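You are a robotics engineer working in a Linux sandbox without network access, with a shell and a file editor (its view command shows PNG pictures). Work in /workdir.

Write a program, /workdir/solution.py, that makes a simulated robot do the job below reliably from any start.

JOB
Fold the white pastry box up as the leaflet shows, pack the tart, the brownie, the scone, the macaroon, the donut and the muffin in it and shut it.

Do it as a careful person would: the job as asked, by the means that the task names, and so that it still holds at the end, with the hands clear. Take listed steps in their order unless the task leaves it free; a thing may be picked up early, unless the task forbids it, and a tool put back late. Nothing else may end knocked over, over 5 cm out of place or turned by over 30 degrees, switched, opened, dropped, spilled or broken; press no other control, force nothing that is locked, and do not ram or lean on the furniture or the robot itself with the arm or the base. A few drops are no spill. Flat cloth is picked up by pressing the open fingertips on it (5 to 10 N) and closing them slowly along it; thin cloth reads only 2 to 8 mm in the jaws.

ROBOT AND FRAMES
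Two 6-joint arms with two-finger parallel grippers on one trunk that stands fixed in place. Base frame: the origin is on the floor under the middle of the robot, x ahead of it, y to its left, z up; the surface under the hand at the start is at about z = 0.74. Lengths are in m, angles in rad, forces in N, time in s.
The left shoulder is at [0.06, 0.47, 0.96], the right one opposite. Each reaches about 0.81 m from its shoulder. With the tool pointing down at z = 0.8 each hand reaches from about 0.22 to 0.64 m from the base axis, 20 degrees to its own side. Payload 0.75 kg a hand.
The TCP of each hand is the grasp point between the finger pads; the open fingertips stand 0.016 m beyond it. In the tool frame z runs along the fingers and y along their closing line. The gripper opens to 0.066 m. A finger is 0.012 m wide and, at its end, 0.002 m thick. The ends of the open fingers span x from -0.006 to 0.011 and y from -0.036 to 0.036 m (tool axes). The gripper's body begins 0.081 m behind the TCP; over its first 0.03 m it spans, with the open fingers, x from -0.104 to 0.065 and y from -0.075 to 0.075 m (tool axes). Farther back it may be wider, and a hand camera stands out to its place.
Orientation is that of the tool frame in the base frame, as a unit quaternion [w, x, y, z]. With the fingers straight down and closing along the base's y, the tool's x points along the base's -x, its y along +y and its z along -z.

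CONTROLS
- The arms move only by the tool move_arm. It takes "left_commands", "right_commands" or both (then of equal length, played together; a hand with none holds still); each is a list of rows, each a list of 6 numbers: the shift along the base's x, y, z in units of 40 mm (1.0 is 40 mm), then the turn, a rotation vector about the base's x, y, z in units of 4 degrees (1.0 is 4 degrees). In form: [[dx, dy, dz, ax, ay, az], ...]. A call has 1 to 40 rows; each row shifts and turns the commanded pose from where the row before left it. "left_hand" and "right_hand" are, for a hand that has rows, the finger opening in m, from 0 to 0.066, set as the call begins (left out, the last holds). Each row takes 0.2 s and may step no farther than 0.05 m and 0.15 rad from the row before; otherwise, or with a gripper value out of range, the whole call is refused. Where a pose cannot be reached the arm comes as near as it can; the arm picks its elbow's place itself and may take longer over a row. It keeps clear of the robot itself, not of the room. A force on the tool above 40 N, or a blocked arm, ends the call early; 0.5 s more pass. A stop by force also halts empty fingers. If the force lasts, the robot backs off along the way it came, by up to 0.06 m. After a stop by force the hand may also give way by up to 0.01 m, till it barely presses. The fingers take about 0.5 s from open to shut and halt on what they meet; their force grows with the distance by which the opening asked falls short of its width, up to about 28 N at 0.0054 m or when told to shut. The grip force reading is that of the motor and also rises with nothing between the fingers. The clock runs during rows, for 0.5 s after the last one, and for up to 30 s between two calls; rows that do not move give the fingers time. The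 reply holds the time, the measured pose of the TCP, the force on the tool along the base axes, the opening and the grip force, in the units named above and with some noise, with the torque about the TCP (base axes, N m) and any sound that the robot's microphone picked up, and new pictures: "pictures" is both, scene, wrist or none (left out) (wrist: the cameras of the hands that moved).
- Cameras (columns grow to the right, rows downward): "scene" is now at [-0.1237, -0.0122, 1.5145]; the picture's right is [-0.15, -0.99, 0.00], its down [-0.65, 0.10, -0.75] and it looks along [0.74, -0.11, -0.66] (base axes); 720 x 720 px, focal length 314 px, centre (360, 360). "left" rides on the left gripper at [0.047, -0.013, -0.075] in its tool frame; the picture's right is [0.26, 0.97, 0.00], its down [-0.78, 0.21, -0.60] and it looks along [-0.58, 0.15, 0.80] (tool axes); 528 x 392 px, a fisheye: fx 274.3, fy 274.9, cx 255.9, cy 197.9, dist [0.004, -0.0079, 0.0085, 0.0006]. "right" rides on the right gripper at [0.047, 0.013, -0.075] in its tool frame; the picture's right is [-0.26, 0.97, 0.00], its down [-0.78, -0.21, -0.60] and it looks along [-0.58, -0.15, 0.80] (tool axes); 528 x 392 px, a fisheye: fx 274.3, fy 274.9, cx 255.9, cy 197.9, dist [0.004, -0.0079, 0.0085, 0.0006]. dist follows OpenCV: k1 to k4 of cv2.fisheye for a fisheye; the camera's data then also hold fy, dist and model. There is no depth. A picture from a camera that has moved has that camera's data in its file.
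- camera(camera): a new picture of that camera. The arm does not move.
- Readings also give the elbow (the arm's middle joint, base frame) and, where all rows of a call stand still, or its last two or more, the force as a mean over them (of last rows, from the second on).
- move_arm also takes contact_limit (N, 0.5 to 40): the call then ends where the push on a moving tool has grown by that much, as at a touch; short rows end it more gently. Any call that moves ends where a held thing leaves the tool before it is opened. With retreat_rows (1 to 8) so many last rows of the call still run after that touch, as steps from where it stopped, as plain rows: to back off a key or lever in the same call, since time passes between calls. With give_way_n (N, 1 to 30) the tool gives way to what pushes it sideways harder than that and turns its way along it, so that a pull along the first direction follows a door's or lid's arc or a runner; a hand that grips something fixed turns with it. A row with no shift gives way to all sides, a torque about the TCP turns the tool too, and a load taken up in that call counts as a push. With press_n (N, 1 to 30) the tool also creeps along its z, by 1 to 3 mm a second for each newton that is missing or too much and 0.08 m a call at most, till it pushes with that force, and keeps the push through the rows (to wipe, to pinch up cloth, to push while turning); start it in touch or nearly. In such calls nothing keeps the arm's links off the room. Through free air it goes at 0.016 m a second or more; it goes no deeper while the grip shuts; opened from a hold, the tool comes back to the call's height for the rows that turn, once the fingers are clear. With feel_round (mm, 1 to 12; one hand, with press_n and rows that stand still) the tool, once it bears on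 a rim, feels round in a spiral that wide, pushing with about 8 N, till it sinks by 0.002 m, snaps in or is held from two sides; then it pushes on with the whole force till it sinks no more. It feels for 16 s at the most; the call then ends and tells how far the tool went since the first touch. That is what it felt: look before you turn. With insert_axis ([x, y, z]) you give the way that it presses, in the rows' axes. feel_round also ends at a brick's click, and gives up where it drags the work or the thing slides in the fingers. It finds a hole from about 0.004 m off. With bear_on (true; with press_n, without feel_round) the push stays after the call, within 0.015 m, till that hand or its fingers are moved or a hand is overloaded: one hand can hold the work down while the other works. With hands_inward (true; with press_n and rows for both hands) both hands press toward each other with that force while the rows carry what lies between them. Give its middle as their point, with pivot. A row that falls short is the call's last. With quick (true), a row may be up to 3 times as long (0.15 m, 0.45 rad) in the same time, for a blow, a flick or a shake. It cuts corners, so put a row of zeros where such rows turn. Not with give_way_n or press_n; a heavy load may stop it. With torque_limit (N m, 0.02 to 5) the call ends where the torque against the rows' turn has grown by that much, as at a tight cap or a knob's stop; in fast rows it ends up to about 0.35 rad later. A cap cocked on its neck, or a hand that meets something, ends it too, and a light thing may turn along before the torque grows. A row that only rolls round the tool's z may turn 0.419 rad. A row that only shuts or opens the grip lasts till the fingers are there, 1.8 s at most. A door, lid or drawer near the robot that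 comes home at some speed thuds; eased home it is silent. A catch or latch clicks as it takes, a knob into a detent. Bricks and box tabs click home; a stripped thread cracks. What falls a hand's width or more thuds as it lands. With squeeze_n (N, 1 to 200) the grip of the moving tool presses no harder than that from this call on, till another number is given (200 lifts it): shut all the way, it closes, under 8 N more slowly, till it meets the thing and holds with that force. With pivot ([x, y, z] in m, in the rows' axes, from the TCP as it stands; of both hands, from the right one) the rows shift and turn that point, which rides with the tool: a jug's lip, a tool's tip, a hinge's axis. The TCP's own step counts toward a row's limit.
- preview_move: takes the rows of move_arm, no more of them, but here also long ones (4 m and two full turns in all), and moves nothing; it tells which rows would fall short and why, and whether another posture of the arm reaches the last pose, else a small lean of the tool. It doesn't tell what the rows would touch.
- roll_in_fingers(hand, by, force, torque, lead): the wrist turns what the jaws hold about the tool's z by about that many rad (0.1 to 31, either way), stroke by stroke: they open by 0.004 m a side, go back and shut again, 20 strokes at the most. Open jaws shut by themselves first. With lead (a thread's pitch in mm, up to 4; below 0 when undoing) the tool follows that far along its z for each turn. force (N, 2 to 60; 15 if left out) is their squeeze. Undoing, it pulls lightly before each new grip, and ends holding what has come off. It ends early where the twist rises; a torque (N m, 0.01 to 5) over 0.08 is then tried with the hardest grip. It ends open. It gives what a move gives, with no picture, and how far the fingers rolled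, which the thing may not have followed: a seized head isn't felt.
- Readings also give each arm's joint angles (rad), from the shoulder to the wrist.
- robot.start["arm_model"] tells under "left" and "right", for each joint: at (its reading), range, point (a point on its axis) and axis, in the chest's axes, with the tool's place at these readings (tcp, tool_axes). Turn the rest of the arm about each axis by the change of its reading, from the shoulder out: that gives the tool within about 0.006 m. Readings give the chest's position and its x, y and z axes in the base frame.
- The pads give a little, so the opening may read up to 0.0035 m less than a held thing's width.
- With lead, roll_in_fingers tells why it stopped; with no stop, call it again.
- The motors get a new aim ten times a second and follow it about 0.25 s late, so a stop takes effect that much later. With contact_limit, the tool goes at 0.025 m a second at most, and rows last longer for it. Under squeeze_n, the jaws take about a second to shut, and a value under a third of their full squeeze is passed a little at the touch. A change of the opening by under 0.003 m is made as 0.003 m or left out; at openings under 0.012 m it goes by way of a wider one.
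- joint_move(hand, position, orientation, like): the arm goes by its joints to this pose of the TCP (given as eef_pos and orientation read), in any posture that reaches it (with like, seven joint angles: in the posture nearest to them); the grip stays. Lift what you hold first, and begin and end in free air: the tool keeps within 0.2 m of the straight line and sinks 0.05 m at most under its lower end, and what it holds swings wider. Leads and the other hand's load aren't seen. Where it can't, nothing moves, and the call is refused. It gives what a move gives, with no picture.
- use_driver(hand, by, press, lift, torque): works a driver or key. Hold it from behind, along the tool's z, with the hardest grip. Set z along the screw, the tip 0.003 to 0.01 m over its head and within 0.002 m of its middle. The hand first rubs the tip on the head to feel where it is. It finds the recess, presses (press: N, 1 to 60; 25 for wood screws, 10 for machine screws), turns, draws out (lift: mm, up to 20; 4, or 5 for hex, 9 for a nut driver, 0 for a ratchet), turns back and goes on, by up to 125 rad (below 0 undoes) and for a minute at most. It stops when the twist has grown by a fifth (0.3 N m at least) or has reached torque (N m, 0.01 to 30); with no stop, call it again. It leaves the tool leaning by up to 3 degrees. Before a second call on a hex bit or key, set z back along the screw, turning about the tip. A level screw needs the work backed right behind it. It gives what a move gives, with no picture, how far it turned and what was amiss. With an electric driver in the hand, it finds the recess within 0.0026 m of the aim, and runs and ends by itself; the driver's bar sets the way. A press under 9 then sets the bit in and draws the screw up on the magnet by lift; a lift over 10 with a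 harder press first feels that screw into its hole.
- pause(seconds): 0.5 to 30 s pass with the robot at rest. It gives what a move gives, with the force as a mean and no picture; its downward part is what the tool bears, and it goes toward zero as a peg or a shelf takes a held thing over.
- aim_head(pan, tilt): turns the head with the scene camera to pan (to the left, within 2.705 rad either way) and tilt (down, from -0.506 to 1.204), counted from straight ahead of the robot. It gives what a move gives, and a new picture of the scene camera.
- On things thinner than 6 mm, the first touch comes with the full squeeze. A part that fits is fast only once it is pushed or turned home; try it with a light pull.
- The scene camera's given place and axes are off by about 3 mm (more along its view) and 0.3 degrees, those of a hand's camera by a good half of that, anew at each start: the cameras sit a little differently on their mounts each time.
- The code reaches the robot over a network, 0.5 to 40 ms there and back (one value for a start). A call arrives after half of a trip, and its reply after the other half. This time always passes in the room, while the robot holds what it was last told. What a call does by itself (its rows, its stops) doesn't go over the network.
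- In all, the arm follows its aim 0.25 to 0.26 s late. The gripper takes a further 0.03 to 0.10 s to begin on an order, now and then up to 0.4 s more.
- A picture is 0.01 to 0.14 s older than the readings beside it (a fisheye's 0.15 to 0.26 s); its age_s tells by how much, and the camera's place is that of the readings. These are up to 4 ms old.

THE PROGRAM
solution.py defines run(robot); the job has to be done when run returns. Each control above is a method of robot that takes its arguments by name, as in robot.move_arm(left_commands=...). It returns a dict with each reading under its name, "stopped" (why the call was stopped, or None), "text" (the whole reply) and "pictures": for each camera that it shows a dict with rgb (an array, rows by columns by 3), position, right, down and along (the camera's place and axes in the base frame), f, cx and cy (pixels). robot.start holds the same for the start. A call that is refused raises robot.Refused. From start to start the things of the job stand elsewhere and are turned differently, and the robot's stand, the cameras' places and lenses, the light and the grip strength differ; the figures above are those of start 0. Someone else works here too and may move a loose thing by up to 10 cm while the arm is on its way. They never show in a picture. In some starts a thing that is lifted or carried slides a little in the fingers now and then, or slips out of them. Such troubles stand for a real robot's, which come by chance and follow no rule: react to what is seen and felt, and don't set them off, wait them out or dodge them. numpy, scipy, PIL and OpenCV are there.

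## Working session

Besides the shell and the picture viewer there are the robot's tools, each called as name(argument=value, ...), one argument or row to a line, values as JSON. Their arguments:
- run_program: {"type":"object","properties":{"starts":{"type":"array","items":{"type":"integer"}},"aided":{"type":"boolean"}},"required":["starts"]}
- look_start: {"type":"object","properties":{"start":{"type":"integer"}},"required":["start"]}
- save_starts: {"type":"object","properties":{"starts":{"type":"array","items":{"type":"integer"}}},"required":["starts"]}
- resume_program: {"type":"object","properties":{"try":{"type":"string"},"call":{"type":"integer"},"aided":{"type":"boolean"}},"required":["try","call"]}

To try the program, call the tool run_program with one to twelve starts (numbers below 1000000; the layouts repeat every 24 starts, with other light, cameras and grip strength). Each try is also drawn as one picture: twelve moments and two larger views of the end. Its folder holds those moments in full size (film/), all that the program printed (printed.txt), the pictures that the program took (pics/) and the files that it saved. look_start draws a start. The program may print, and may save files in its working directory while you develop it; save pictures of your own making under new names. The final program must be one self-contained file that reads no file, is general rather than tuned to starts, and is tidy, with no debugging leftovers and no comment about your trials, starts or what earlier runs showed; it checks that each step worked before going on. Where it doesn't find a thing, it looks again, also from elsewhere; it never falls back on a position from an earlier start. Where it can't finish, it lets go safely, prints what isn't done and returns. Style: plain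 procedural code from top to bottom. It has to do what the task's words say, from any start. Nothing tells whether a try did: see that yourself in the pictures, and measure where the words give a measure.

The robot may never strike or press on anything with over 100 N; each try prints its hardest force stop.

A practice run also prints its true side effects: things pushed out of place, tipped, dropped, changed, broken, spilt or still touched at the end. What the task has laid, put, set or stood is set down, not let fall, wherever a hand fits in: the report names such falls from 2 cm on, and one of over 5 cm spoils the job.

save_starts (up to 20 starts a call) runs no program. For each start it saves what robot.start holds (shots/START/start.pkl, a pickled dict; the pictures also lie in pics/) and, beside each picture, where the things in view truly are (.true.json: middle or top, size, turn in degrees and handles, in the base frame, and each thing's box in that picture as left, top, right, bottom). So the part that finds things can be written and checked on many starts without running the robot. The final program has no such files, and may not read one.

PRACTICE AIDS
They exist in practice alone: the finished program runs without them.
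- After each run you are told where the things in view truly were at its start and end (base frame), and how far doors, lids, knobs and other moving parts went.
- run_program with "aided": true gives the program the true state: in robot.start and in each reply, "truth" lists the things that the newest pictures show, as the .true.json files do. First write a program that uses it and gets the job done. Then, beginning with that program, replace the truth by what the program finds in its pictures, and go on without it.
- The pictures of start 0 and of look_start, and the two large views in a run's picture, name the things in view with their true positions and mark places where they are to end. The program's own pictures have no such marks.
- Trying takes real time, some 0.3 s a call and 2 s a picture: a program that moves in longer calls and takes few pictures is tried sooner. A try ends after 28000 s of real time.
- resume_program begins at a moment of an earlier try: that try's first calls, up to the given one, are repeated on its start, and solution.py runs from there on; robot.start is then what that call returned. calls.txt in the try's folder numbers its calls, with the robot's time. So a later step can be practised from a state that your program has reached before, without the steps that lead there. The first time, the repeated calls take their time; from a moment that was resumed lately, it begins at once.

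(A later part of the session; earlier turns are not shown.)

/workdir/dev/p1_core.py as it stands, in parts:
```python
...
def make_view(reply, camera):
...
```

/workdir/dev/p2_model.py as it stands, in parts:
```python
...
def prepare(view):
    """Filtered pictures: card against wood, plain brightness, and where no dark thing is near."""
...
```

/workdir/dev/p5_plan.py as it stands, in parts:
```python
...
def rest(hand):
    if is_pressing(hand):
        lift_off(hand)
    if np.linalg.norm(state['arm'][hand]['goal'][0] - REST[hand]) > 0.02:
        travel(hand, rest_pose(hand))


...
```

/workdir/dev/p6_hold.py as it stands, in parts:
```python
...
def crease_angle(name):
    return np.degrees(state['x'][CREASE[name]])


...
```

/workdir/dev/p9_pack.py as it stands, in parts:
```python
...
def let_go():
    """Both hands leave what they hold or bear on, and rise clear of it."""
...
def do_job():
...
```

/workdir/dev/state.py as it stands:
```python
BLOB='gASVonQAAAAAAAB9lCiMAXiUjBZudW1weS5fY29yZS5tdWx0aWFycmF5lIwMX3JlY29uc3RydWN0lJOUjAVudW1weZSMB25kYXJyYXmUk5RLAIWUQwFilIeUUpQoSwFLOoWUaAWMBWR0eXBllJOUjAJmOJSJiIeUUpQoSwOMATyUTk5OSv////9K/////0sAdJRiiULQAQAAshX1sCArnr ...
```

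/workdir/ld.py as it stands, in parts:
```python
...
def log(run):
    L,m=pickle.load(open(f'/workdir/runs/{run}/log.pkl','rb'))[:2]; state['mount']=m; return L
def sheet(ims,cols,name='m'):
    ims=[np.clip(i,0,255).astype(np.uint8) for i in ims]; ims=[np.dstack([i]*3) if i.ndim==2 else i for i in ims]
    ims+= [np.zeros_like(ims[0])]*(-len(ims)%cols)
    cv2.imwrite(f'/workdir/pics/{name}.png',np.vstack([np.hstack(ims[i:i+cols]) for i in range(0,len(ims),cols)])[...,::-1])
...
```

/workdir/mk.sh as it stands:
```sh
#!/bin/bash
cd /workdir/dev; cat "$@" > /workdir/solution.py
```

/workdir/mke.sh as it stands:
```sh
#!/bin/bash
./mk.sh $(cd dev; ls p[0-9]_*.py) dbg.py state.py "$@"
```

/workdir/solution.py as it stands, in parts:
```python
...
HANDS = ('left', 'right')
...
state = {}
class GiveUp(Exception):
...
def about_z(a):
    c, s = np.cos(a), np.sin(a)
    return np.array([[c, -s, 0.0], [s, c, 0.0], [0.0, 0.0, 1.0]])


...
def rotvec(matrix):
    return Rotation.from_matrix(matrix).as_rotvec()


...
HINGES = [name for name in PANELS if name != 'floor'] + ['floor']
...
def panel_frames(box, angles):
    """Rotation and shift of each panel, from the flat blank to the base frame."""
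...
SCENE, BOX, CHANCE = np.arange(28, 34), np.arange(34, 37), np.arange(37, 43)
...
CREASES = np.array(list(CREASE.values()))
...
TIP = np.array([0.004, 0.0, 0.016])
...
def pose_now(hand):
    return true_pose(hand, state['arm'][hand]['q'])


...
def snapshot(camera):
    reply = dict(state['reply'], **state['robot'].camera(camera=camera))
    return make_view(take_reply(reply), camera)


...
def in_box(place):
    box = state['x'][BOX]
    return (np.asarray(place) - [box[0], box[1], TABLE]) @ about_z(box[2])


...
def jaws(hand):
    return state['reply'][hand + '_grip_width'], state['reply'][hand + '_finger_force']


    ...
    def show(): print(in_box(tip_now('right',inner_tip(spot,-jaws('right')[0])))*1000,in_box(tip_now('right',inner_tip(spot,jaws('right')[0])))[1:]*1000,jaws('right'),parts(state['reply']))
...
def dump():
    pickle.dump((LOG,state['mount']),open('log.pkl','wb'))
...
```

```bash
cd /workdir; cp dev/dbg.py dev/dbg_old.py; cat > dev/dbg.py <<'EOF'


import pickle, time, base64, traceback
np.set_printoptions(linewidth=200, precision=1, suppress=True)
LOG = []
TRUE_NAMES={'left side':'side-','right side':'side+','left front ear':'front ear-','right front ear':'front ear+','left back ear':'back ear-','right back ear':'back ear+','front wall':'front','wall top':'top','inner wall':'inner','back wall':'back','lid':'lid','left lid wing':'wing-','right lid wing':'wing+','lid flap':'flap'}
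SHORT={'side-':'s-','side+':'s+','front ear-':'fe-','front ear+':'fe+','back ear-':'be-','back ear+':'be+','front':'F','top':'T','inner':'I','back':'B','lid':'L','wing-':'w-','wing+':'w+','flap':'fl','floor':'P'}
MIDS={'floor':(0,0),'front':(0,-0.1305),'top':(0,-0.159),'inner':(0,-0.187),'back':(0,0.1305),'lid':(0,0.2575),'flap':(0,0.3805)}
for _s,_t in ((1,'+'),(-1,'-')): MIDS.update({'side'+_t:(_s*0.127,0),'front ear'+_t:(_s*0.127,-0.1315),'back ear'+_t:(_s*0.127,0.131),'wing'+_t:(_s*0.119,0.2575)})
PASTRY_NAMES=('tart','brownie','scone','macaroon','donut','muffin')
def true_angles(r):
    out={}
    for t in r.get('truth',[]):
        n=TRUE_NAMES.get(t['name'].replace('white pastry box','').strip())
        if n and 'now' in t: out[n]=t['now']
    return out
def parts(r):
    return ' '.join('%s%.0f'%(SHORT[n]+'=',a) for n,a in true_angles(r).items() if abs(a)>1.5)
def truth_pose(r):
    seen={}; A=state['x'][CREASES].copy(); b=None
    for t in r.get('truth',[]):
        k=t['name'].replace('white pastry box','').strip(); n='floor' if k=='' else TRUE_NAMES.get(k)
        if n: seen[n]=t['centre']
        if n=='floor': b=np.r_[t['centre'][:2],np.radians(t['yaw'])]
        if n and n!='floor': A[HINGES.index(n)]=np.radians(t['now'])
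    if b is None: return None,A
    def res(p):
        fr=panel_frames(p,A)
        return np.r_[np.concatenate([(fr[n][0]@[*MIDS[n],0]+fr[n][1]-c)[:2] for n,c in seen.items()]),(p[2]-b[2])*0.1]
    return least_squares(res,b,loss='soft_l1',f_scale=0.001).x,A
def status():
    r=state['reply']; b,A=truth_pose(r); x=state['x'][BOX]
    s='box(%.0f,%.0f,%.1f)'%(x[0]*1000,x[1]*1000,np.degrees(x[2]))
    if b is not None: s+=' err(%.1f,%.1f,%.1f)'%((x[0]-b[0])*1000,(x[1]-b[1])*1000,np.degrees(x[2]-b[2]))
    off=['%s:%.0f/%.0f'%(SHORT[n],crease_angle(n),a) for n,a in true_angles(r).items() if abs(crease_angle(n)-a)>6]
    return s+(' OFF '+' '.join(off) if off else '')
def true_pastries(r):
    return {t['name']:t for t in r.get('truth',[]) if t['name'] in PASTRY_NAMES}
class Spy:
    def __init__(s,robot): s.r=robot; s.start=robot.start; s.Refused=robot.Refused
    def __getattr__(s,name):
        f=getattr(s.r,name)
        def g(**k):
            state['calls']+=1
            r=f(**k)
            if r.get('pictures'):
                LOG.append((state['calls'],state.get('tag',''),dict(r,pictures={c:{a:b for a,b in p.items() if a!='rgb'} for c,p in r['pictures'].items()}),state['x'].copy(),state['cov'].copy()))
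            extra=[l for l in r['text'].split('\n') if l and not l.startswith(('left_','right_','chest','head','time','left joints','right joints','stops so far','taken'))]
            if extra: print('  !!',state['calls'],[e[:130] for e in extra])
            return r
        return g
def say(tag,hand,point=TIP):
    a=state['arm'][hand]; p,R=pose_now(hand); g=a['goal']; r=state['reply']
    print(state['calls'],tag,hand[0],'tip',in_box(p+R@point)*1000,'err',(p+R@point-g[0]-g[1]@point)@about_z(state['x'][BOX[2]])*1000,np.degrees(rotvec(R@g[1].T)),'F',np.array(r[hand+'_ft_force']).round(),'w%.1f/%.0f'%(r[hand+'_grip_width']*1000,r[hand+'_finger_force']),parts(r) if r.get('pictures') else '')
def peek(tag=''):
    snapshot('scene'); print(state['calls'],'peek',tag,parts(state['reply']),status())
def save_state(key=None):
    s={k:v for k,v in state.items() if k not in('robot','reply')}; s['key']=key
    pickle.dump(s,open('state_%d.pkl'%state['calls'],'wb'))
def traced(name,show):
    f=globals()[name]
    def g(*a,**k):
        r=f(*a,**k); text=show(r,*a,**k)
        if text: print('   ',state['calls'],name,text)
        return r
    globals()[name]=g
def share_of(view):
    return '%d/%d'%(view['met'].sum(),view['wanted'].sum())
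traced('look_over',lambda v,*a:share_of(v)+' '+status())
traced('look_close',lambda r,h:h+' '+status())
traced('judge',lambda r,h,c:'%d %s %s'%(r,status(),parts(state['reply'])))
traced('settle',lambda r,*a,**k:str(np.array(r,float)))
traced('drag_box',lambda r,t:'%s'%(t*[1000,1000,57.3]))
def nearest_true(p):
    T=state.get('true pastries',{}); T.update(true_pastries(state['reply'])); state['true pastries']=T
    if not T: return '(%.0f,%.0f)%.2f'%(p['at'][0]*1000,p['at'][1]*1000,p['score'])
    n=min(T,key=lambda n:np.linalg.norm(np.array(T[n]['centre'][:2])-p['at'][:2])); e=(p['at'][:2]-T[n]['centre'][:2])*1000
    return '%s(%.0f,%.0f)e(%.0f,%.0f)%.2f%s'%(n[:3],p['at'][0]*1000,p['at'][1]*1000,e[0],e[1],p['score'],'' if np.isnan(p['turn']) else 'sq')
traced('find_pastries',lambda r:' '.join(nearest_true(p) for p in state['loose']))
traced('see_pastries',lambda r,*a,**k:' '.join(nearest_true(p) for p in r) or 'none')
traced('check_jaws',lambda r,h,*a:'%s %.1f/%.0f'%(h,jaws(h)[0]*1000,jaws(h)[1]))
_attempt=attempt
STOP_AT=None
class Done(Exception): pass
def attempt(what,step,*arguments):
    key=(what,arguments)
    if state.get('key'):
        if state['key']!=key: return
        state['key']=None
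    if STOP_AT and what.startswith(STOP_AT): save_state(key); print('STOP',state['calls'],what); raise Done()
    state['tag']=what; save_state(key); t=time.process_time()
    print('== %d t=%.0f %s %s'%(state['calls'],state['reply']['time_s'],what,arguments))
    r=_attempt(what,step,*arguments)
    peek('cpu %.0f'%(time.process_time()-t))
    return r
_run=run
_start_arms=start_arms
def start_arms(robot):
    _start_arms(robot); state['calls']=0
def guarded(f):
    try: f()
    except Done: pass
    except Exception: print(traceback.format_exc())
    pickle.dump((LOG,state['mount']),open('log.pkl','wb'))
    print('END',state['calls'],state['reply']['time_s']); print(' '*3500)
def load_state(robot):
    state.update(pickle.loads(base64.b64decode(BLOB))); state['robot']=Spy(robot); state['reply']=robot.start
def resumed(robot):
    load_state(robot)
    try: do_job(); print('The box is folded, packed and shut.')
    except GiveUp as step: print('Not done',step)
    let_go()
    for hand in HANDS: rest(hand)
def run(robot):
    guarded(lambda: resumed(robot) if robot.start['time_s']>0.01 else _run(Spy(robot)))
EOF
echo "" > dev/e0.py; echo "BLOB=''" > dev/state.py; ./mke.sh e0.py; python -c "import ast;ast.parse(open('solution.py').read())"; python -m pyflakes solution.py 2>/dev/null | head; ls runs/075_start0/pics | head; df -h /workdir | tail -1
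```

```text
000_left.json
000_left.png
000_right.json
000_right.png
000_scene.json
000_scene.png
004_scene.json
004_scene.png
005_scene.json
005_scene.png
/dev/vda        252G  3.1G   79G   4% /
```

run_program(
  starts=[5],
  aided=true,
)

```text
start 5: the program ran to its end; ended at 1082 s after 528 calls; force stops 0; side effects: none; picture: runs/076_start5/film.png
truly, at the start (base frame, m): white pastry box middle [0.415, 0.226, 0.741], turned -4.0 degrees; tart middle [0.314, -0.241, 0.751], turned -155.0 degrees; white pastry box inside top [0.415, 0.227, 0.742], turned -4.0 degrees; brownie middle [0.333, -0.323, 0.751], turned -35.0 degrees; scone middle [0.337, -0.135, 0.753], turned -80.0 degrees; macaroon middle [0.547, -0.065, 0.754], turned -7.0 degrees; donut middle [0.428, -0.306, 0.75], turned 150.0 degrees; muffin middle [0.493, -0.182, 0.755], turned 65.0 degrees; white pastry box left front ear middle [0.28, 0.103, 0.741], turned to -0.0 degrees (shut 90.0, open 0.0); white pastry box front wall middle [0.406, 0.095, 0.741], turned to -0.0 degrees (shut 90.0, open 0.0); white pastry box wall top middle [0.405, 0.067, 0.741], turned to -0.0 degrees (shut 90.0, open 0.0); white pastry box inner wall middle [0.403, 0.039, 0.741], turned to -0.0 degrees (shut 90.0, open 0.0); white pastry box left side middle [0.288, 0.234, 0.741], turned to 0.0 degrees (shut 90.0, open 0.0); white pastry box right front ear middle [0.533, 0.086, 0.741], turned to -0.0 degrees (shut 90.0, open 0.0); white pastry box right side middle [0.542, 0.217, 0.741], turned to 0.0 degrees (shut 90.0, open 0.0); white pastry box left back ear middle [0.298, 0.364, 0.741], turned to 0.0 degrees (shut 90.0, open 0.0)
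truly, at the end (base frame, m): white pastry box middle [0.35, 0.018, 0.741], turned -6.0 degrees; tart middle [0.386, 0.016, 0.753], turned -67.0 degrees; white pastry box inside top [0.35, 0.019, 0.742], turned -6.0 degrees; brownie middle [0.381, -0.038, 0.753], turned 8.0 degrees; scone middle [0.307, 0.092, 0.755], turned -95.0 degrees; macaroon middle [0.392, 0.087, 0.756], turned 27.0 degrees; donut middle [0.296, -0.038, 0.752], turned 44.0 degrees; muffin middle [0.302, 0.026, 0.757], turned 116.0 degrees; white pastry box lid flap middle [0.363, 0.144, 0.99], turned to 68.3 degrees (shut 90.0, open 0.0); white pastry box left lid wing middle [0.269, 0.15, 0.885], turned to 97.9 degrees (shut 90.0, open 0.0); white pastry box lid middle [0.365, 0.161, 0.88], turned to 41.2 degrees (shut 90.0, open 0.0); white pastry box right lid wing middle [0.457, 0.13, 0.885], turned to 99.5 degrees (shut 90.0, open 0.0); white pastry box left back ear middle [0.288, 0.126, 0.767], turned to 91.8 degrees (shut 90.0, open 0.0); white pastry box back wall middle [0.363, 0.14, 0.76], turned to 46.9 degrees (shut 90.0, open 0.0); white pastry box wall top middle [0.339, -0.084, 0.793], turned to 86.4 degrees (shut 90.0, open 0.0); white pastry box right back ear middle [0.434, 0.111, 0.767], turned to 91.9 degrees (shut 90.0, open 0.0)
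truly, parts that move: white pastry box left front ear turns from 90 (shut) to 0 (open) degrees: -0 at the start, -75.6 to 149.7 on the way, 89.6 at the end; white pastry box front wall turns from 90 (shut) to 0 (open) degrees: -0 at the start, -5.5 to 90.6 on the way, 89.5 at the end; white pastry box wall top turns from 90 (shut) to 0 (open) degrees: -0 at the start, -0.3 to 99.8 on the way, 86.4 at the end; white pastry box inner wall turns from 90 (shut) to 0 (open) degrees: -0 at the start, -0 to 105.5 on the way, 92.8 at the end; white pastry box left side turns from 90 (shut) to 0 (open) degrees: 0 at the start, 0 to 166.5 on the way, 89.1 at the end; white pastry box right front ear turns from 90 (shut) to 0 (open) degrees: -0 at the start, -81.5 to 151 on the way, 89.6 at the end; white pastry box right side turns from 90 (shut) to 0 (open) degrees: 0 at the start, 0 to 167.5 on the way, 89.2 at the end; white pastry box left back ear turns from 90 (shut) to 0 (open) degrees: 0 at the start, -77.1 to 172 on the way, 91.8 at the end
```

```bash
cd /workdir; grep -v "look_over\|look_close\|check_jaws" runs/076_start5/printed.txt | grep -v '^ *$' | cut -c1-190 | head -170
```

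```text
== 0 t=0 finding the box ()
20 peek cpu 4  box(415,232,-3.5) err(-0.1,6.2,0.5)
== 20 t=39 making room for the walls ()
    23 see_pastries mac(547,-60)e(0,5)0.79
    23 find_pastries tar(322,-233)e(8,8)0.93 muf(493,-173)e(0,9)0.88 sco(340,-128)e(3,7)0.81 don(430,-296)e(2,10)0.78 bro(328,-317)e(-5,6)0.78 mac(547,-60)e(0,5)0.79
    54 drag_box [430. 280.   3.]
55 peek cpu 6  box(435,277,-2.0) err(-0.5,5.9,0.5)
== 55 t=102 lifting the side walls ('side+',)
    55 settle [-0. -1.  0.]
83 peek cpu 1 s+=15 box(420,280,-3.1) err(-0.4,5.5,-0.3)
== 83 t=156 lifting the side walls ('side-',)
    83 settle [-0. -1.  0.]
104 peek cpu 1 s-=11 box(421,279,-3.0) err(0.4,5.2,0.3)
== 104 t=194 folding up the side walls ('side+',)
    104 settle [  0.  -1.  20. -12.]
    119 judge 0 box(419,282,-1.8) err(1.4,5.5,0.1) s+=96 be+=-42 fe+=-41 s-=11
120 peek cpu 1 s+=96 be+=-42 fe+=-41 s-=11 box(419,282,-1.8) err(1.4,5.5,0.1)
== 120 t=231 folding up the side walls ('side-',)
    120 settle [ -0.   1. -30. -12.]
    131 judge 0 box(421,279,-4.1) err(-4.0,4.2,-0.5) s-=94 fe-=-36 be-=-36 fe+=-41 s+=96
132 peek cpu 1 s-=94 fe-=-36 be-=-36 fe+=-41 s+=96 box(421,279,-4.1) err(-4.0,4.2,-0.5)
== 132 t=254 folding in the ears ('back ear-',)
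    132 settle [0. 0.]
141 peek cpu 0 be-=79 fe-=-36 s-=92 fe+=-41 be+=-42 box(423,281,-3.6) err(-0.3,5.3,-0.5)
== 141 t=272 folding in the ears ('front ear-',)
    141 settle [0. 0.]
154 peek cpu 0 fe-=91 fe+=-41 s-=92 s+=96 be-=79 box(425,280,-2.8) err(8.3,5.8,-1.4) OFF fe-:78/91
== 154 t=299 folding in the ears ('front ear+',)
    154 settle [ 1. 10.]
168 peek cpu 1 fe+=80 fe-=77 s+=92 s-=91 be+=-40 box(420,278,-1.2) err(-3.9,5.2,1.7)
== 168 t=327 folding in the ears ('back ear+',)
    168 settle [1. 0.]
177 peek cpu 0 be+=81 fe-=77 s+=92 fe+=78 box(426,280,-2.7) err(0.6,7.3,0.7)
== 177 t=347 pressing in the back ears ('back ear+',)
    177 settle [1. 0.]
191 peek cpu 0 be+=99 fe-=77 s+=88 fe+=78 box(429,280,-3.0) err(1.4,7.9,1.0) OFF s+:95/88
== 191 t=367 pressing in the back ears ('back ear-',)
    191 settle [1. 0.]
205 peek cpu 0 be-=98 fe-=77 s-=88 be+=98 box(426,278,-3.7) err(-0.5,5.4,0.0) OFF s-:95/88
== 205 t=389 making room for the front wall ()
    211 find_pastries tar(322,-233)e(8,8)0.93 muf(493,-173)e(0,9)0.88 sco(340,-128)e(3,7)0.82 don(430,-296)e(2,10)0.78 bro(328,-317)e(-5,6)0.76 mac(541,-56)e(-6,9)0.65
    241 drag_box [342.5 120.    8. ]
242 peek cpu 9 s-=88 fe-=77 s+=88 fe+=77 be-=98 be+=98 box(354,114,-3.4) err(0.7,6.2,0.2) OFF s-:95/88 s+:95/88
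== 242 t=452 raising the front wall ()
    242 settle [ 0. -1.  0.]
    258 judge 0 box(350,117,-3.5) err(2.2,6.5,0.5) OFF fe+:80/86 s+=90 be+=98 fe+=86 F=33 fe-=77 be-=98
259 peek cpu 1 s+=90 be+=98 fe+=86 F=33 fe-=77 be-=98 box(350,117,-3.5) err(2.2,6.5,0.5) OFF fe+:80/86
== 259 t=484 rolling the front wall ()
    259 settle [-0. -1. 10.]
  !! 286 ['heard: click, click']
288 peek cpu 1 T=88 I=92 F=90 s+=89 be+=98 fe-=90 s-=89 be-=98 box(351,119,-3.8) err(1.9,6.4,-0.3)
== 288 t=533 making room for the lid ()
    294 find_pastries tar(319,-233)e(5,8)0.93 muf(493,-173)e(0,9)0.88 sco(340,-128)e(3,7)0.81 bro(331,-317)e(-2,6)0.81 don(430,-296)e(2,10)0.78 mac(541,-56)e(-6,9)0.67
    306 drag_box [405.  20.  -7.]
307 peek cpu 4 T=88 I=92 F=90 s-=89 s+=89 fe-=90 fe+=90 be-=98 box(406,22,-5.0) err(0.2,7.0,-0.1)
== 307 t=571 folding up the wings and the flap ('wing-',)
    307 settle [  0.   1. -10.]
323 peek cpu 1 I=94 F=90 T=87 s-=89 s+=89 w-=62 L=-3 box(403,20,-5.5) err(-4.1,8.9,-0.4)
== 323 t=604 folding up the wings and the flap ('wing+',)
336 peek cpu 1 I=94 F=90 T=87 s-=89 s+=89 be-=98 be+=98 box(393,19,4.3) err(1.9,7.4,0.2)
== 336 t=638 folding up the wings and the flap ('flap',)
347 peek cpu 1 I=94 F=90 T=87 fl=69 s-=89 s+=89 L=-4 w-=62 box(405,19,-5.2) err(-0.5,7.5,0.0)
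== 347 t=658 pressing in the wings ('wing-',)
    365 judge 0 box(413,20,-6.6) err(2.3,9.1,0.1) I=94 F=90 T=87 w-=98 s-=89 s+=89 fl=68
366 peek cpu 1 I=94 F=90 T=87 w-=98 s-=89 s+=89 fl=68 box(413,20,-6.6) err(2.4,9.1,0.1)
== 366 t=691 pressing in the wings ('wing+',)
    383 judge 0 box(437,17,-5.6) err(30.0,3.9,-0.4) I=94 F=90 T=87 w+=100 fe-=90 fe+=90 s-=89
384 peek cpu 2 I=94 F=90 T=87 w+=100 fe-=90 fe+=90 s-=89 box(437,17,-5.6) err(29.9,3.9,-0.4)
== 384 t=723 raising the back wall ()
    393 judge 0 box(412,22,-6.7) err(5.0,8.6,-0.8) I=93 F=90 T=87 s-=89 s+=89 fl=68 L=11 be-=98
394 peek cpu 2 I=93 F=90 T=87 s-=89 s+=89 fl=68 L=11 be-=98 box(412,22,-6.7) err(5.0,8.6,-0.8)
== 394 t=761 making room for packing ()
    401 see_pastries mac(546,-61)e(-1,4)0.82
    401 find_pastries tar(319,-233)e(5,8)0.93 muf(493,-173)e(0,9)0.88 don(430,-296)e(2,10)0.78 sco(343,-128)e(6,7)0.76 bro(334,-311)e(1,12)0.73sq mac(546,-61)e(-1,4)0.82
    432 drag_box [342.5  40.   -2. ]
433 peek cpu 10 T=86 s-=89 I=93 F=90 s+=89 be-=98 be+=98 B=26 box(345,38,-4.9) err(-8.7,8.2,1.0) OFF B:36/26
== 433 t=835 packing the pastries ()
    435 see_pastries sco(341,-129)e(4,6)0.85
    444 see_pastries sco(307,111)e(-0,8)0.88
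445 peek cpu 1 be-=96 s-=89 B=26 be+=98 T=86 I=93 s+=89 w-=98 fl=68 L=10 box(345,38,-4.9) err(-5.5,7.9,1.3) OFF B:36/26
== 445 t=863 packing the pastries ()
    446 see_pastries mac(546,-60)e(-1,5)0.78
    455 see_pastries mac(391,103)e(-1,4)0.79
456 peek cpu 0 be+=98 s+=89 B=26 be-=96 T=86 s-=89 I=93 fl=68 box(345,38,-4.9) err(-5.4,8.2,1.2) OFF B:36/26
== 456 t=885 packing the pastries ()
    457 see_pastries muf(499,-173)e(6,9)0.87
    466 see_pastries muf(303,47)e(2,10)0.92
467 peek cpu 0 s-=89 T=86 fe-=90 be-=96 I=93 F=90 B=26 s+=89 box(345,38,-4.9) err(-5.3,8.1,1.1) OFF B:36/26
== 467 t=908 packing the pastries ()
    468 see_pastries tar(322,-234)e(8,7)0.91
    477 see_pastries tar(388,38)e(3,10)0.93
478 peek cpu 0 s+=89 T=86 I=93 F=90 be+=98 s-=89 B=26 be-=96 box(345,38,-4.9) err(-5.5,8.0,1.2) OFF B:36/26
== 478 t=932 packing the pastries ()
    479 see_pastries don(433,-299)e(5,7)0.88
    488 see_pastries don(296,-17)e(2,10)0.83
489 peek cpu 1 T=86 I=93 s-=89 s+=89 be-=96 fl=68 be+=98 B=26 box(345,38,-4.9) err(-3.5,9.1,1.5) OFF B:36/26
== 489 t=957 packing the pastries ()
    490 see_pastries bro(339,-317)e(6,6)0.85sq
    499 see_pastries bro(382,-21)e(4,6)0.88sq
500 peek cpu 1 T=86 I=93 F=90 s+=89 s-=89 be+=98 fl=68 be-=96 box(345,38,-4.9) err(-3.7,8.7,1.8)
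== 500 t=983 shutting the lid ()
    500 settle [-105.     0.3]
    525 judge 0 box(332,44,-5.7) err(-18.3,26.2,0.4) OFF L:92/41 B:95/47 L=41 T=86 w-=98 B=47 F=90 I=93 w+=100 be-=92
526 peek cpu 4 L=41 w-=98 T=86 B=47 F=90 I=93 w+=100 be-=92 box(332,44,-5.7) err(-18.3,26.2,0.4) OFF L:92/41 B:95/47
The box is folded, packed and shut.
END 528 1081.6
```

View /workdir/runs/076_start5/film.png

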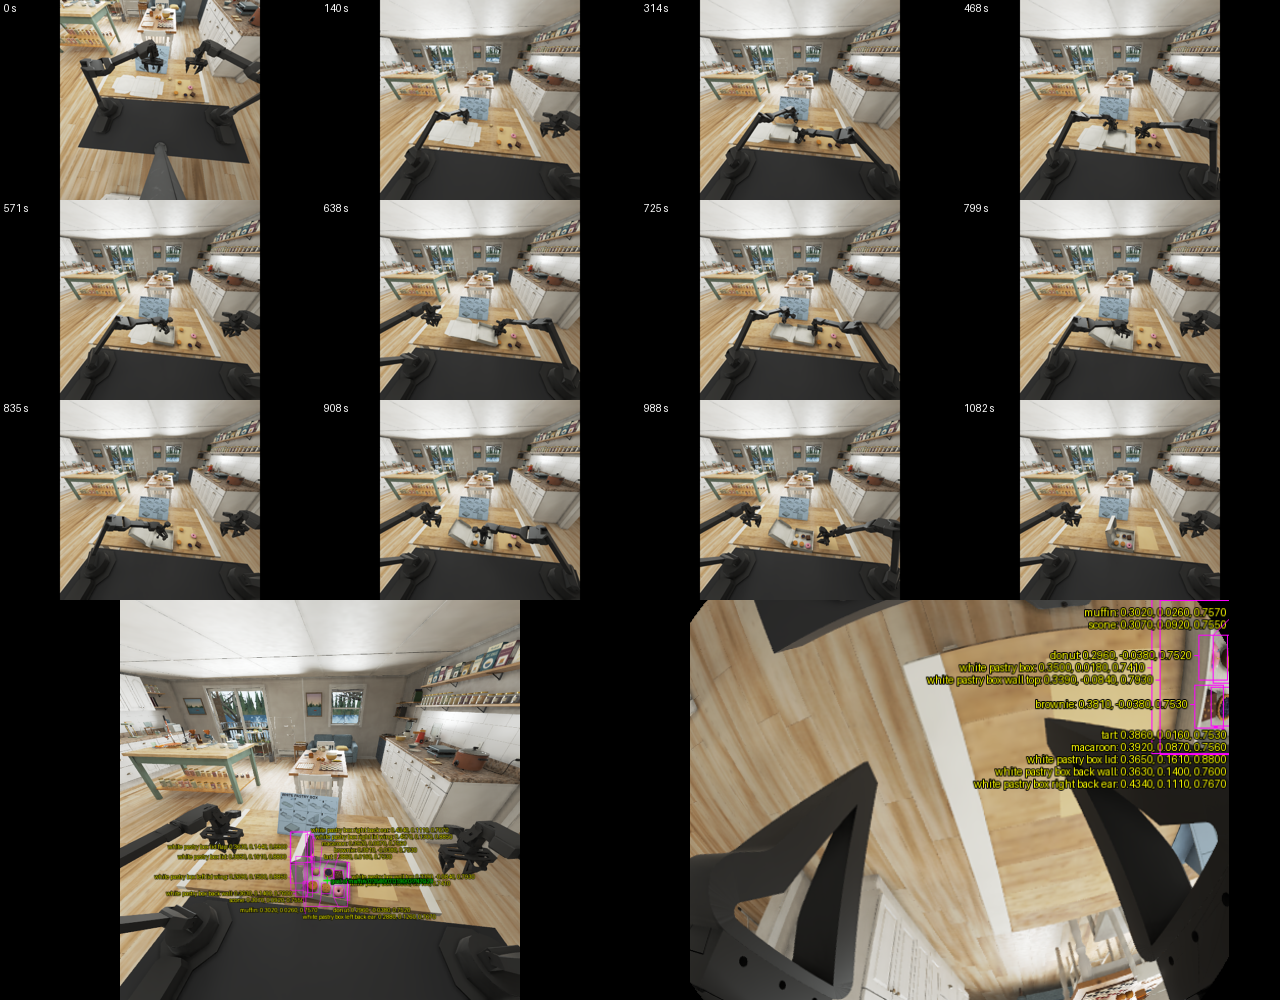

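```bash
cd /workdir; f=runs/076_start5/printed.txt; awk '$1+0>=20 && $1+0<=55 || $1+0>=205 && $1+0<=242 || $1+0>=366 && $1+0<=433 || $1+0>=500' $f | grep "look_\|judge" | cut -c1-150; sed -n 500,530p runs/076_start5/calls.txt | cut -c1-150; ls runs/076_start5/pics | grep png | tail -12; ls runs/076_start5/film
```

```text
    22 look_over 531/542 box(415,232,-3.5) err(0.2,5.7,0.4)
    30 look_over 489/495 box(433,272,-2.2) err(-0.3,6.1,0.5)
    36 look_over 402/431 box(434,277,-1.9) err(-0.3,6.0,0.5)
    42 look_over 399/425 box(432,279,-1.9) err(-0.3,6.0,0.4)
    48 look_over 486/497 box(434,278,-2.0) err(-0.2,5.7,0.4)
    54 look_over 485/496 box(435,277,-2.0) err(-0.5,5.9,0.5)
    211 look_over 343/370 box(427,278,-3.4) err(0.8,4.6,0.4) OFF s-:95/88 s+:95/88
    217 look_over 291/303 box(371,136,-3.9) err(1.4,5.9,0.2) OFF s-:95/88 s+:95/88
    223 look_over 330/340 box(353,116,-3.6) err(1.1,5.9,0.2) OFF s-:95/88 s+:95/88
    229 look_over 279/286 box(353,115,-3.5) err(0.9,6.1,0.2) OFF s-:95/88 s+:95/88
    235 look_over 279/287 box(354,115,-3.4) err(0.7,6.0,0.2) OFF s-:95/88 s+:95/88
    241 look_over 283/294 box(354,114,-3.4) err(0.7,6.2,0.2) OFF s-:95/88 s+:95/88
    368 look_over 152/161 box(411,19,-6.4) err(0.9,7.7,-0.0)
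    368 look_close left box(413,18,-6.5) err(2.6,6.6,-0.2)
    383 look_over 189/326 box(437,17,-5.8) err(29.9,3.9,-0.6) OFF w+:66/100
    383 judge 0 box(437,17,-5.6) err(30.0,3.9,-0.4) I=94 F=90 T=87 w+=100 fe-=90 fe+=90 s-=89
    393 look_over 108/291 box(408,21,-6.1) err(1.6,8.1,-1.1) OFF L:0/11
    393 judge 0 box(412,22,-6.7) err(5.0,8.6,-0.8) I=93 F=90 T=87 s-=89 s+=89 fl=68 L=11 be-=98
    400 look_over 193/267 box(406,21,-5.1) err(-0.3,7.3,0.5)
    408 look_over 178/302 box(341,38,-5.3) err(-9.8,8.0,0.8) OFF B:37/27
    414 look_over 180/319 box(346,36,-4.6) err(-9.4,8.2,1.0) OFF B:37/27
    420 look_over 185/315 box(345,38,-4.8) err(-8.9,8.3,1.0) OFF B:37/27
    426 look_over 185/317 box(345,38,-4.8) err(-8.3,8.3,1.1) OFF B:36/27
    432 look_over 192/319 box(345,38,-4.9) err(-8.7,8.2,1.0) OFF B:36/26
    502 look_over 189/268 box(342,37,-5.0) err(-6.0,7.6,1.7)
    502 look_close right box(342,37,-5.0) err(-6.0,7.6,1.7)
    510 look_over 71/255 box(330,49,-6.3) err(-18.7,18.3,-0.0) OFF fl:74/68
    510 look_close right box(336,59,-6.0) err(-13.0,28.3,0.3)
    525 look_over 56/240 box(332,59,-6.0) err(-17.8,41.0,0.1) OFF L:74/41 B:92/47
    525 judge 0 box(332,44,-5.7) err(-18.3,26.2,0.4) OFF L:92/41 B:95/47 L=41 T=86 w-=98 B=47 F=90 I=93 w+=100 be-=92
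500 983.3 s camera
501 987.9 s move_arm
502 988.0 s camera
503 990.2 s move_arm
504 997.0 s move_arm
505 1005.5 s move_arm
506 1012.2 s move_arm
507 1013.4 s move_arm
508 1018.0 s move_arm
509 1024.8 s move_arm
510 1024.8 s camera
511 1028.8 s move_arm
512 1029.8 s move_arm
513 1030.7 s move_arm
514 1036.2 s move_arm
515 1037.8 s move_arm
516 1040.0 s move_arm
517 1041.7 s move_arm
518 1043.4 s move_arm
519 1044.9 s move_arm
520 1053.5 s move_arm
521 1059.8 s move_arm
522 1062.7 s move_arm
523 1065.2 s move_arm
524 1070.0 s move_arm
525 1070.0 s camera
526 1071.5 s camera
527 1077.0 s move_arm
528 1081.6 s move_arm
509_right.png
510_scene.png
511_right.png
520_right.png
521_scene.png
522_right.png
523_scene.png
530_right.png
531_scene.png
545_right.png
546_scene.png
547_scene.png
00_0s.png
01_140s.png
02_314s.png
03_468s.png
04_571s.png
05_638s.png
06_725s.png
07_799s.png
08_835s.png
09_908s.png
10_988s.png
11_1082s.png
```

```bash
cd /workdir; python - <<'P'
from PIL import Image
d='runs/076_start5/pics/'
ims=[]
for f in ['522_right','530_right','545_right']: ims.append(Image.open(d+f+'.png').convert('RGB'))
for f in ['523_scene','531_scene','546_scene']: ims.append(Image.open(d+f+'.png').convert('RGB').crop((230,370,494,566)).resize((528,392),Image.LANCZOS))
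m=Image.new('RGB',(528*3,392*2))
for i,im in enumerate(ims): m.paste(im,(528*(i%3),392*(i//3)))
m.save('pics/m.png')
P
```

```text
(no output)
```

View /workdir/pics/m.png

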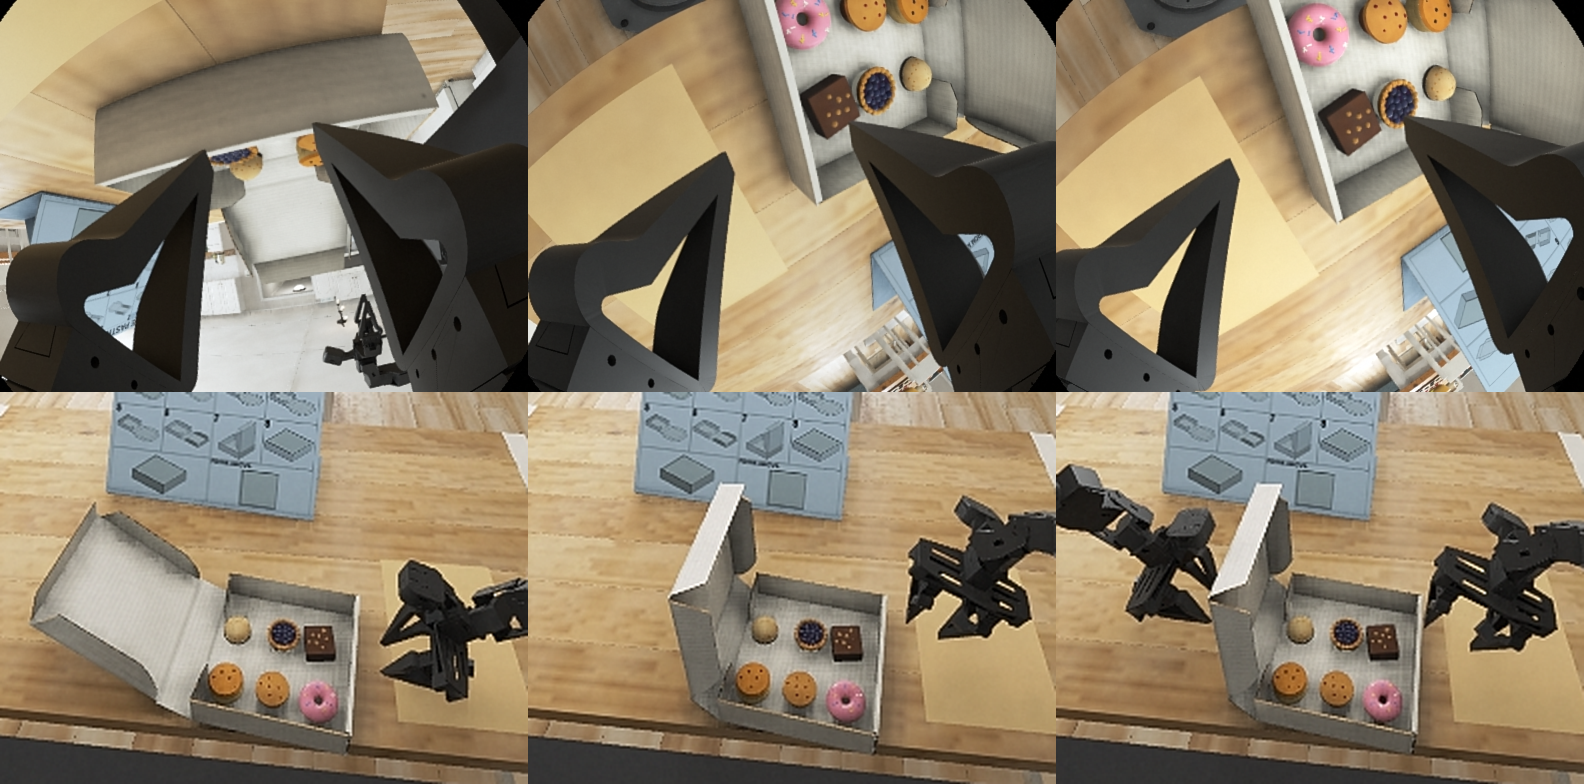

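```bash
cd /workdir; cat >> ld.py <<'EOF'

def load(run):
    d=glob.glob(f'/workdir/runs/{run}*')[0] if '/' not in run else run
    L,m=pickle.load(open(d+'/log.pkl','rb'))[:2]; state['mount']=m
    files={c:sorted(glob.glob(d+f'/pics/*_{c}.png'),key=lambda f:int(f.split('/')[-1].split('_')[0])) for c in ('scene','left','right')}
    for c in files:
        mine=[e for e in L if c in e[2]['pictures']]
        for e,f in zip(mine[::-1],files[c][::-1]): e[2]['pictures'][c]['file']=f
    last={}
    out=[]
    for call,tag,r,x,cov in L:
        last.update({k:v for k,v in r.items() if k not in('pictures','truth')})
        for c in r['pictures']: out.append({'call':call,'tag':tag,'camera':c,'reply':dict(last,pictures=r['pictures'],truth=r.get('truth',[])),'x':x,'cov':cov})
    return out
def view_of(e):
    r=e['reply']; p=dict(r['pictures'][e['camera']]); p['rgb']=cv2.imread(p['file'])[...,::-1]
    state['x'],state['cov'],state['reply']=e['x'].copy(),e['cov'].copy(),r
    return make_view(dict(r,pictures={e['camera']:p}),e['camera'])
_src=open('/workdir/dev/dbg.py').read()
exec(_src[_src.index('TRUE_NAMES='):_src.index('class Spy')])
EOF
python - <<'P'
exec(open('ld.py').read())
E=load('076')
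ims=[]
for e in E:
    if e['call'] in (383,408,525) and e['camera']=='scene' or e['call'] in (382,):
        v=view_of(e); rgb=v['rgb']; prepare(v)
        L=np.log(cv2.GaussianBlur(rgb,(0,0),0.6)+8); ch=L[...,2]-L[...,0]
        row=[rgb,np.dstack([v['card']*1.5+60]*3),np.dstack([(ch+0.9)*230]*3)]
        if e['camera']=='scene': row=[cv2.resize(i[400:560,220:460],(480,320),interpolation=cv2.INTER_CUBIC) for i in row]
        else: row=[cv2.resize(i,(480,320)) for i in row]
        ims+=row
sheet(ims,3)
P
```

```text
(no output)
```

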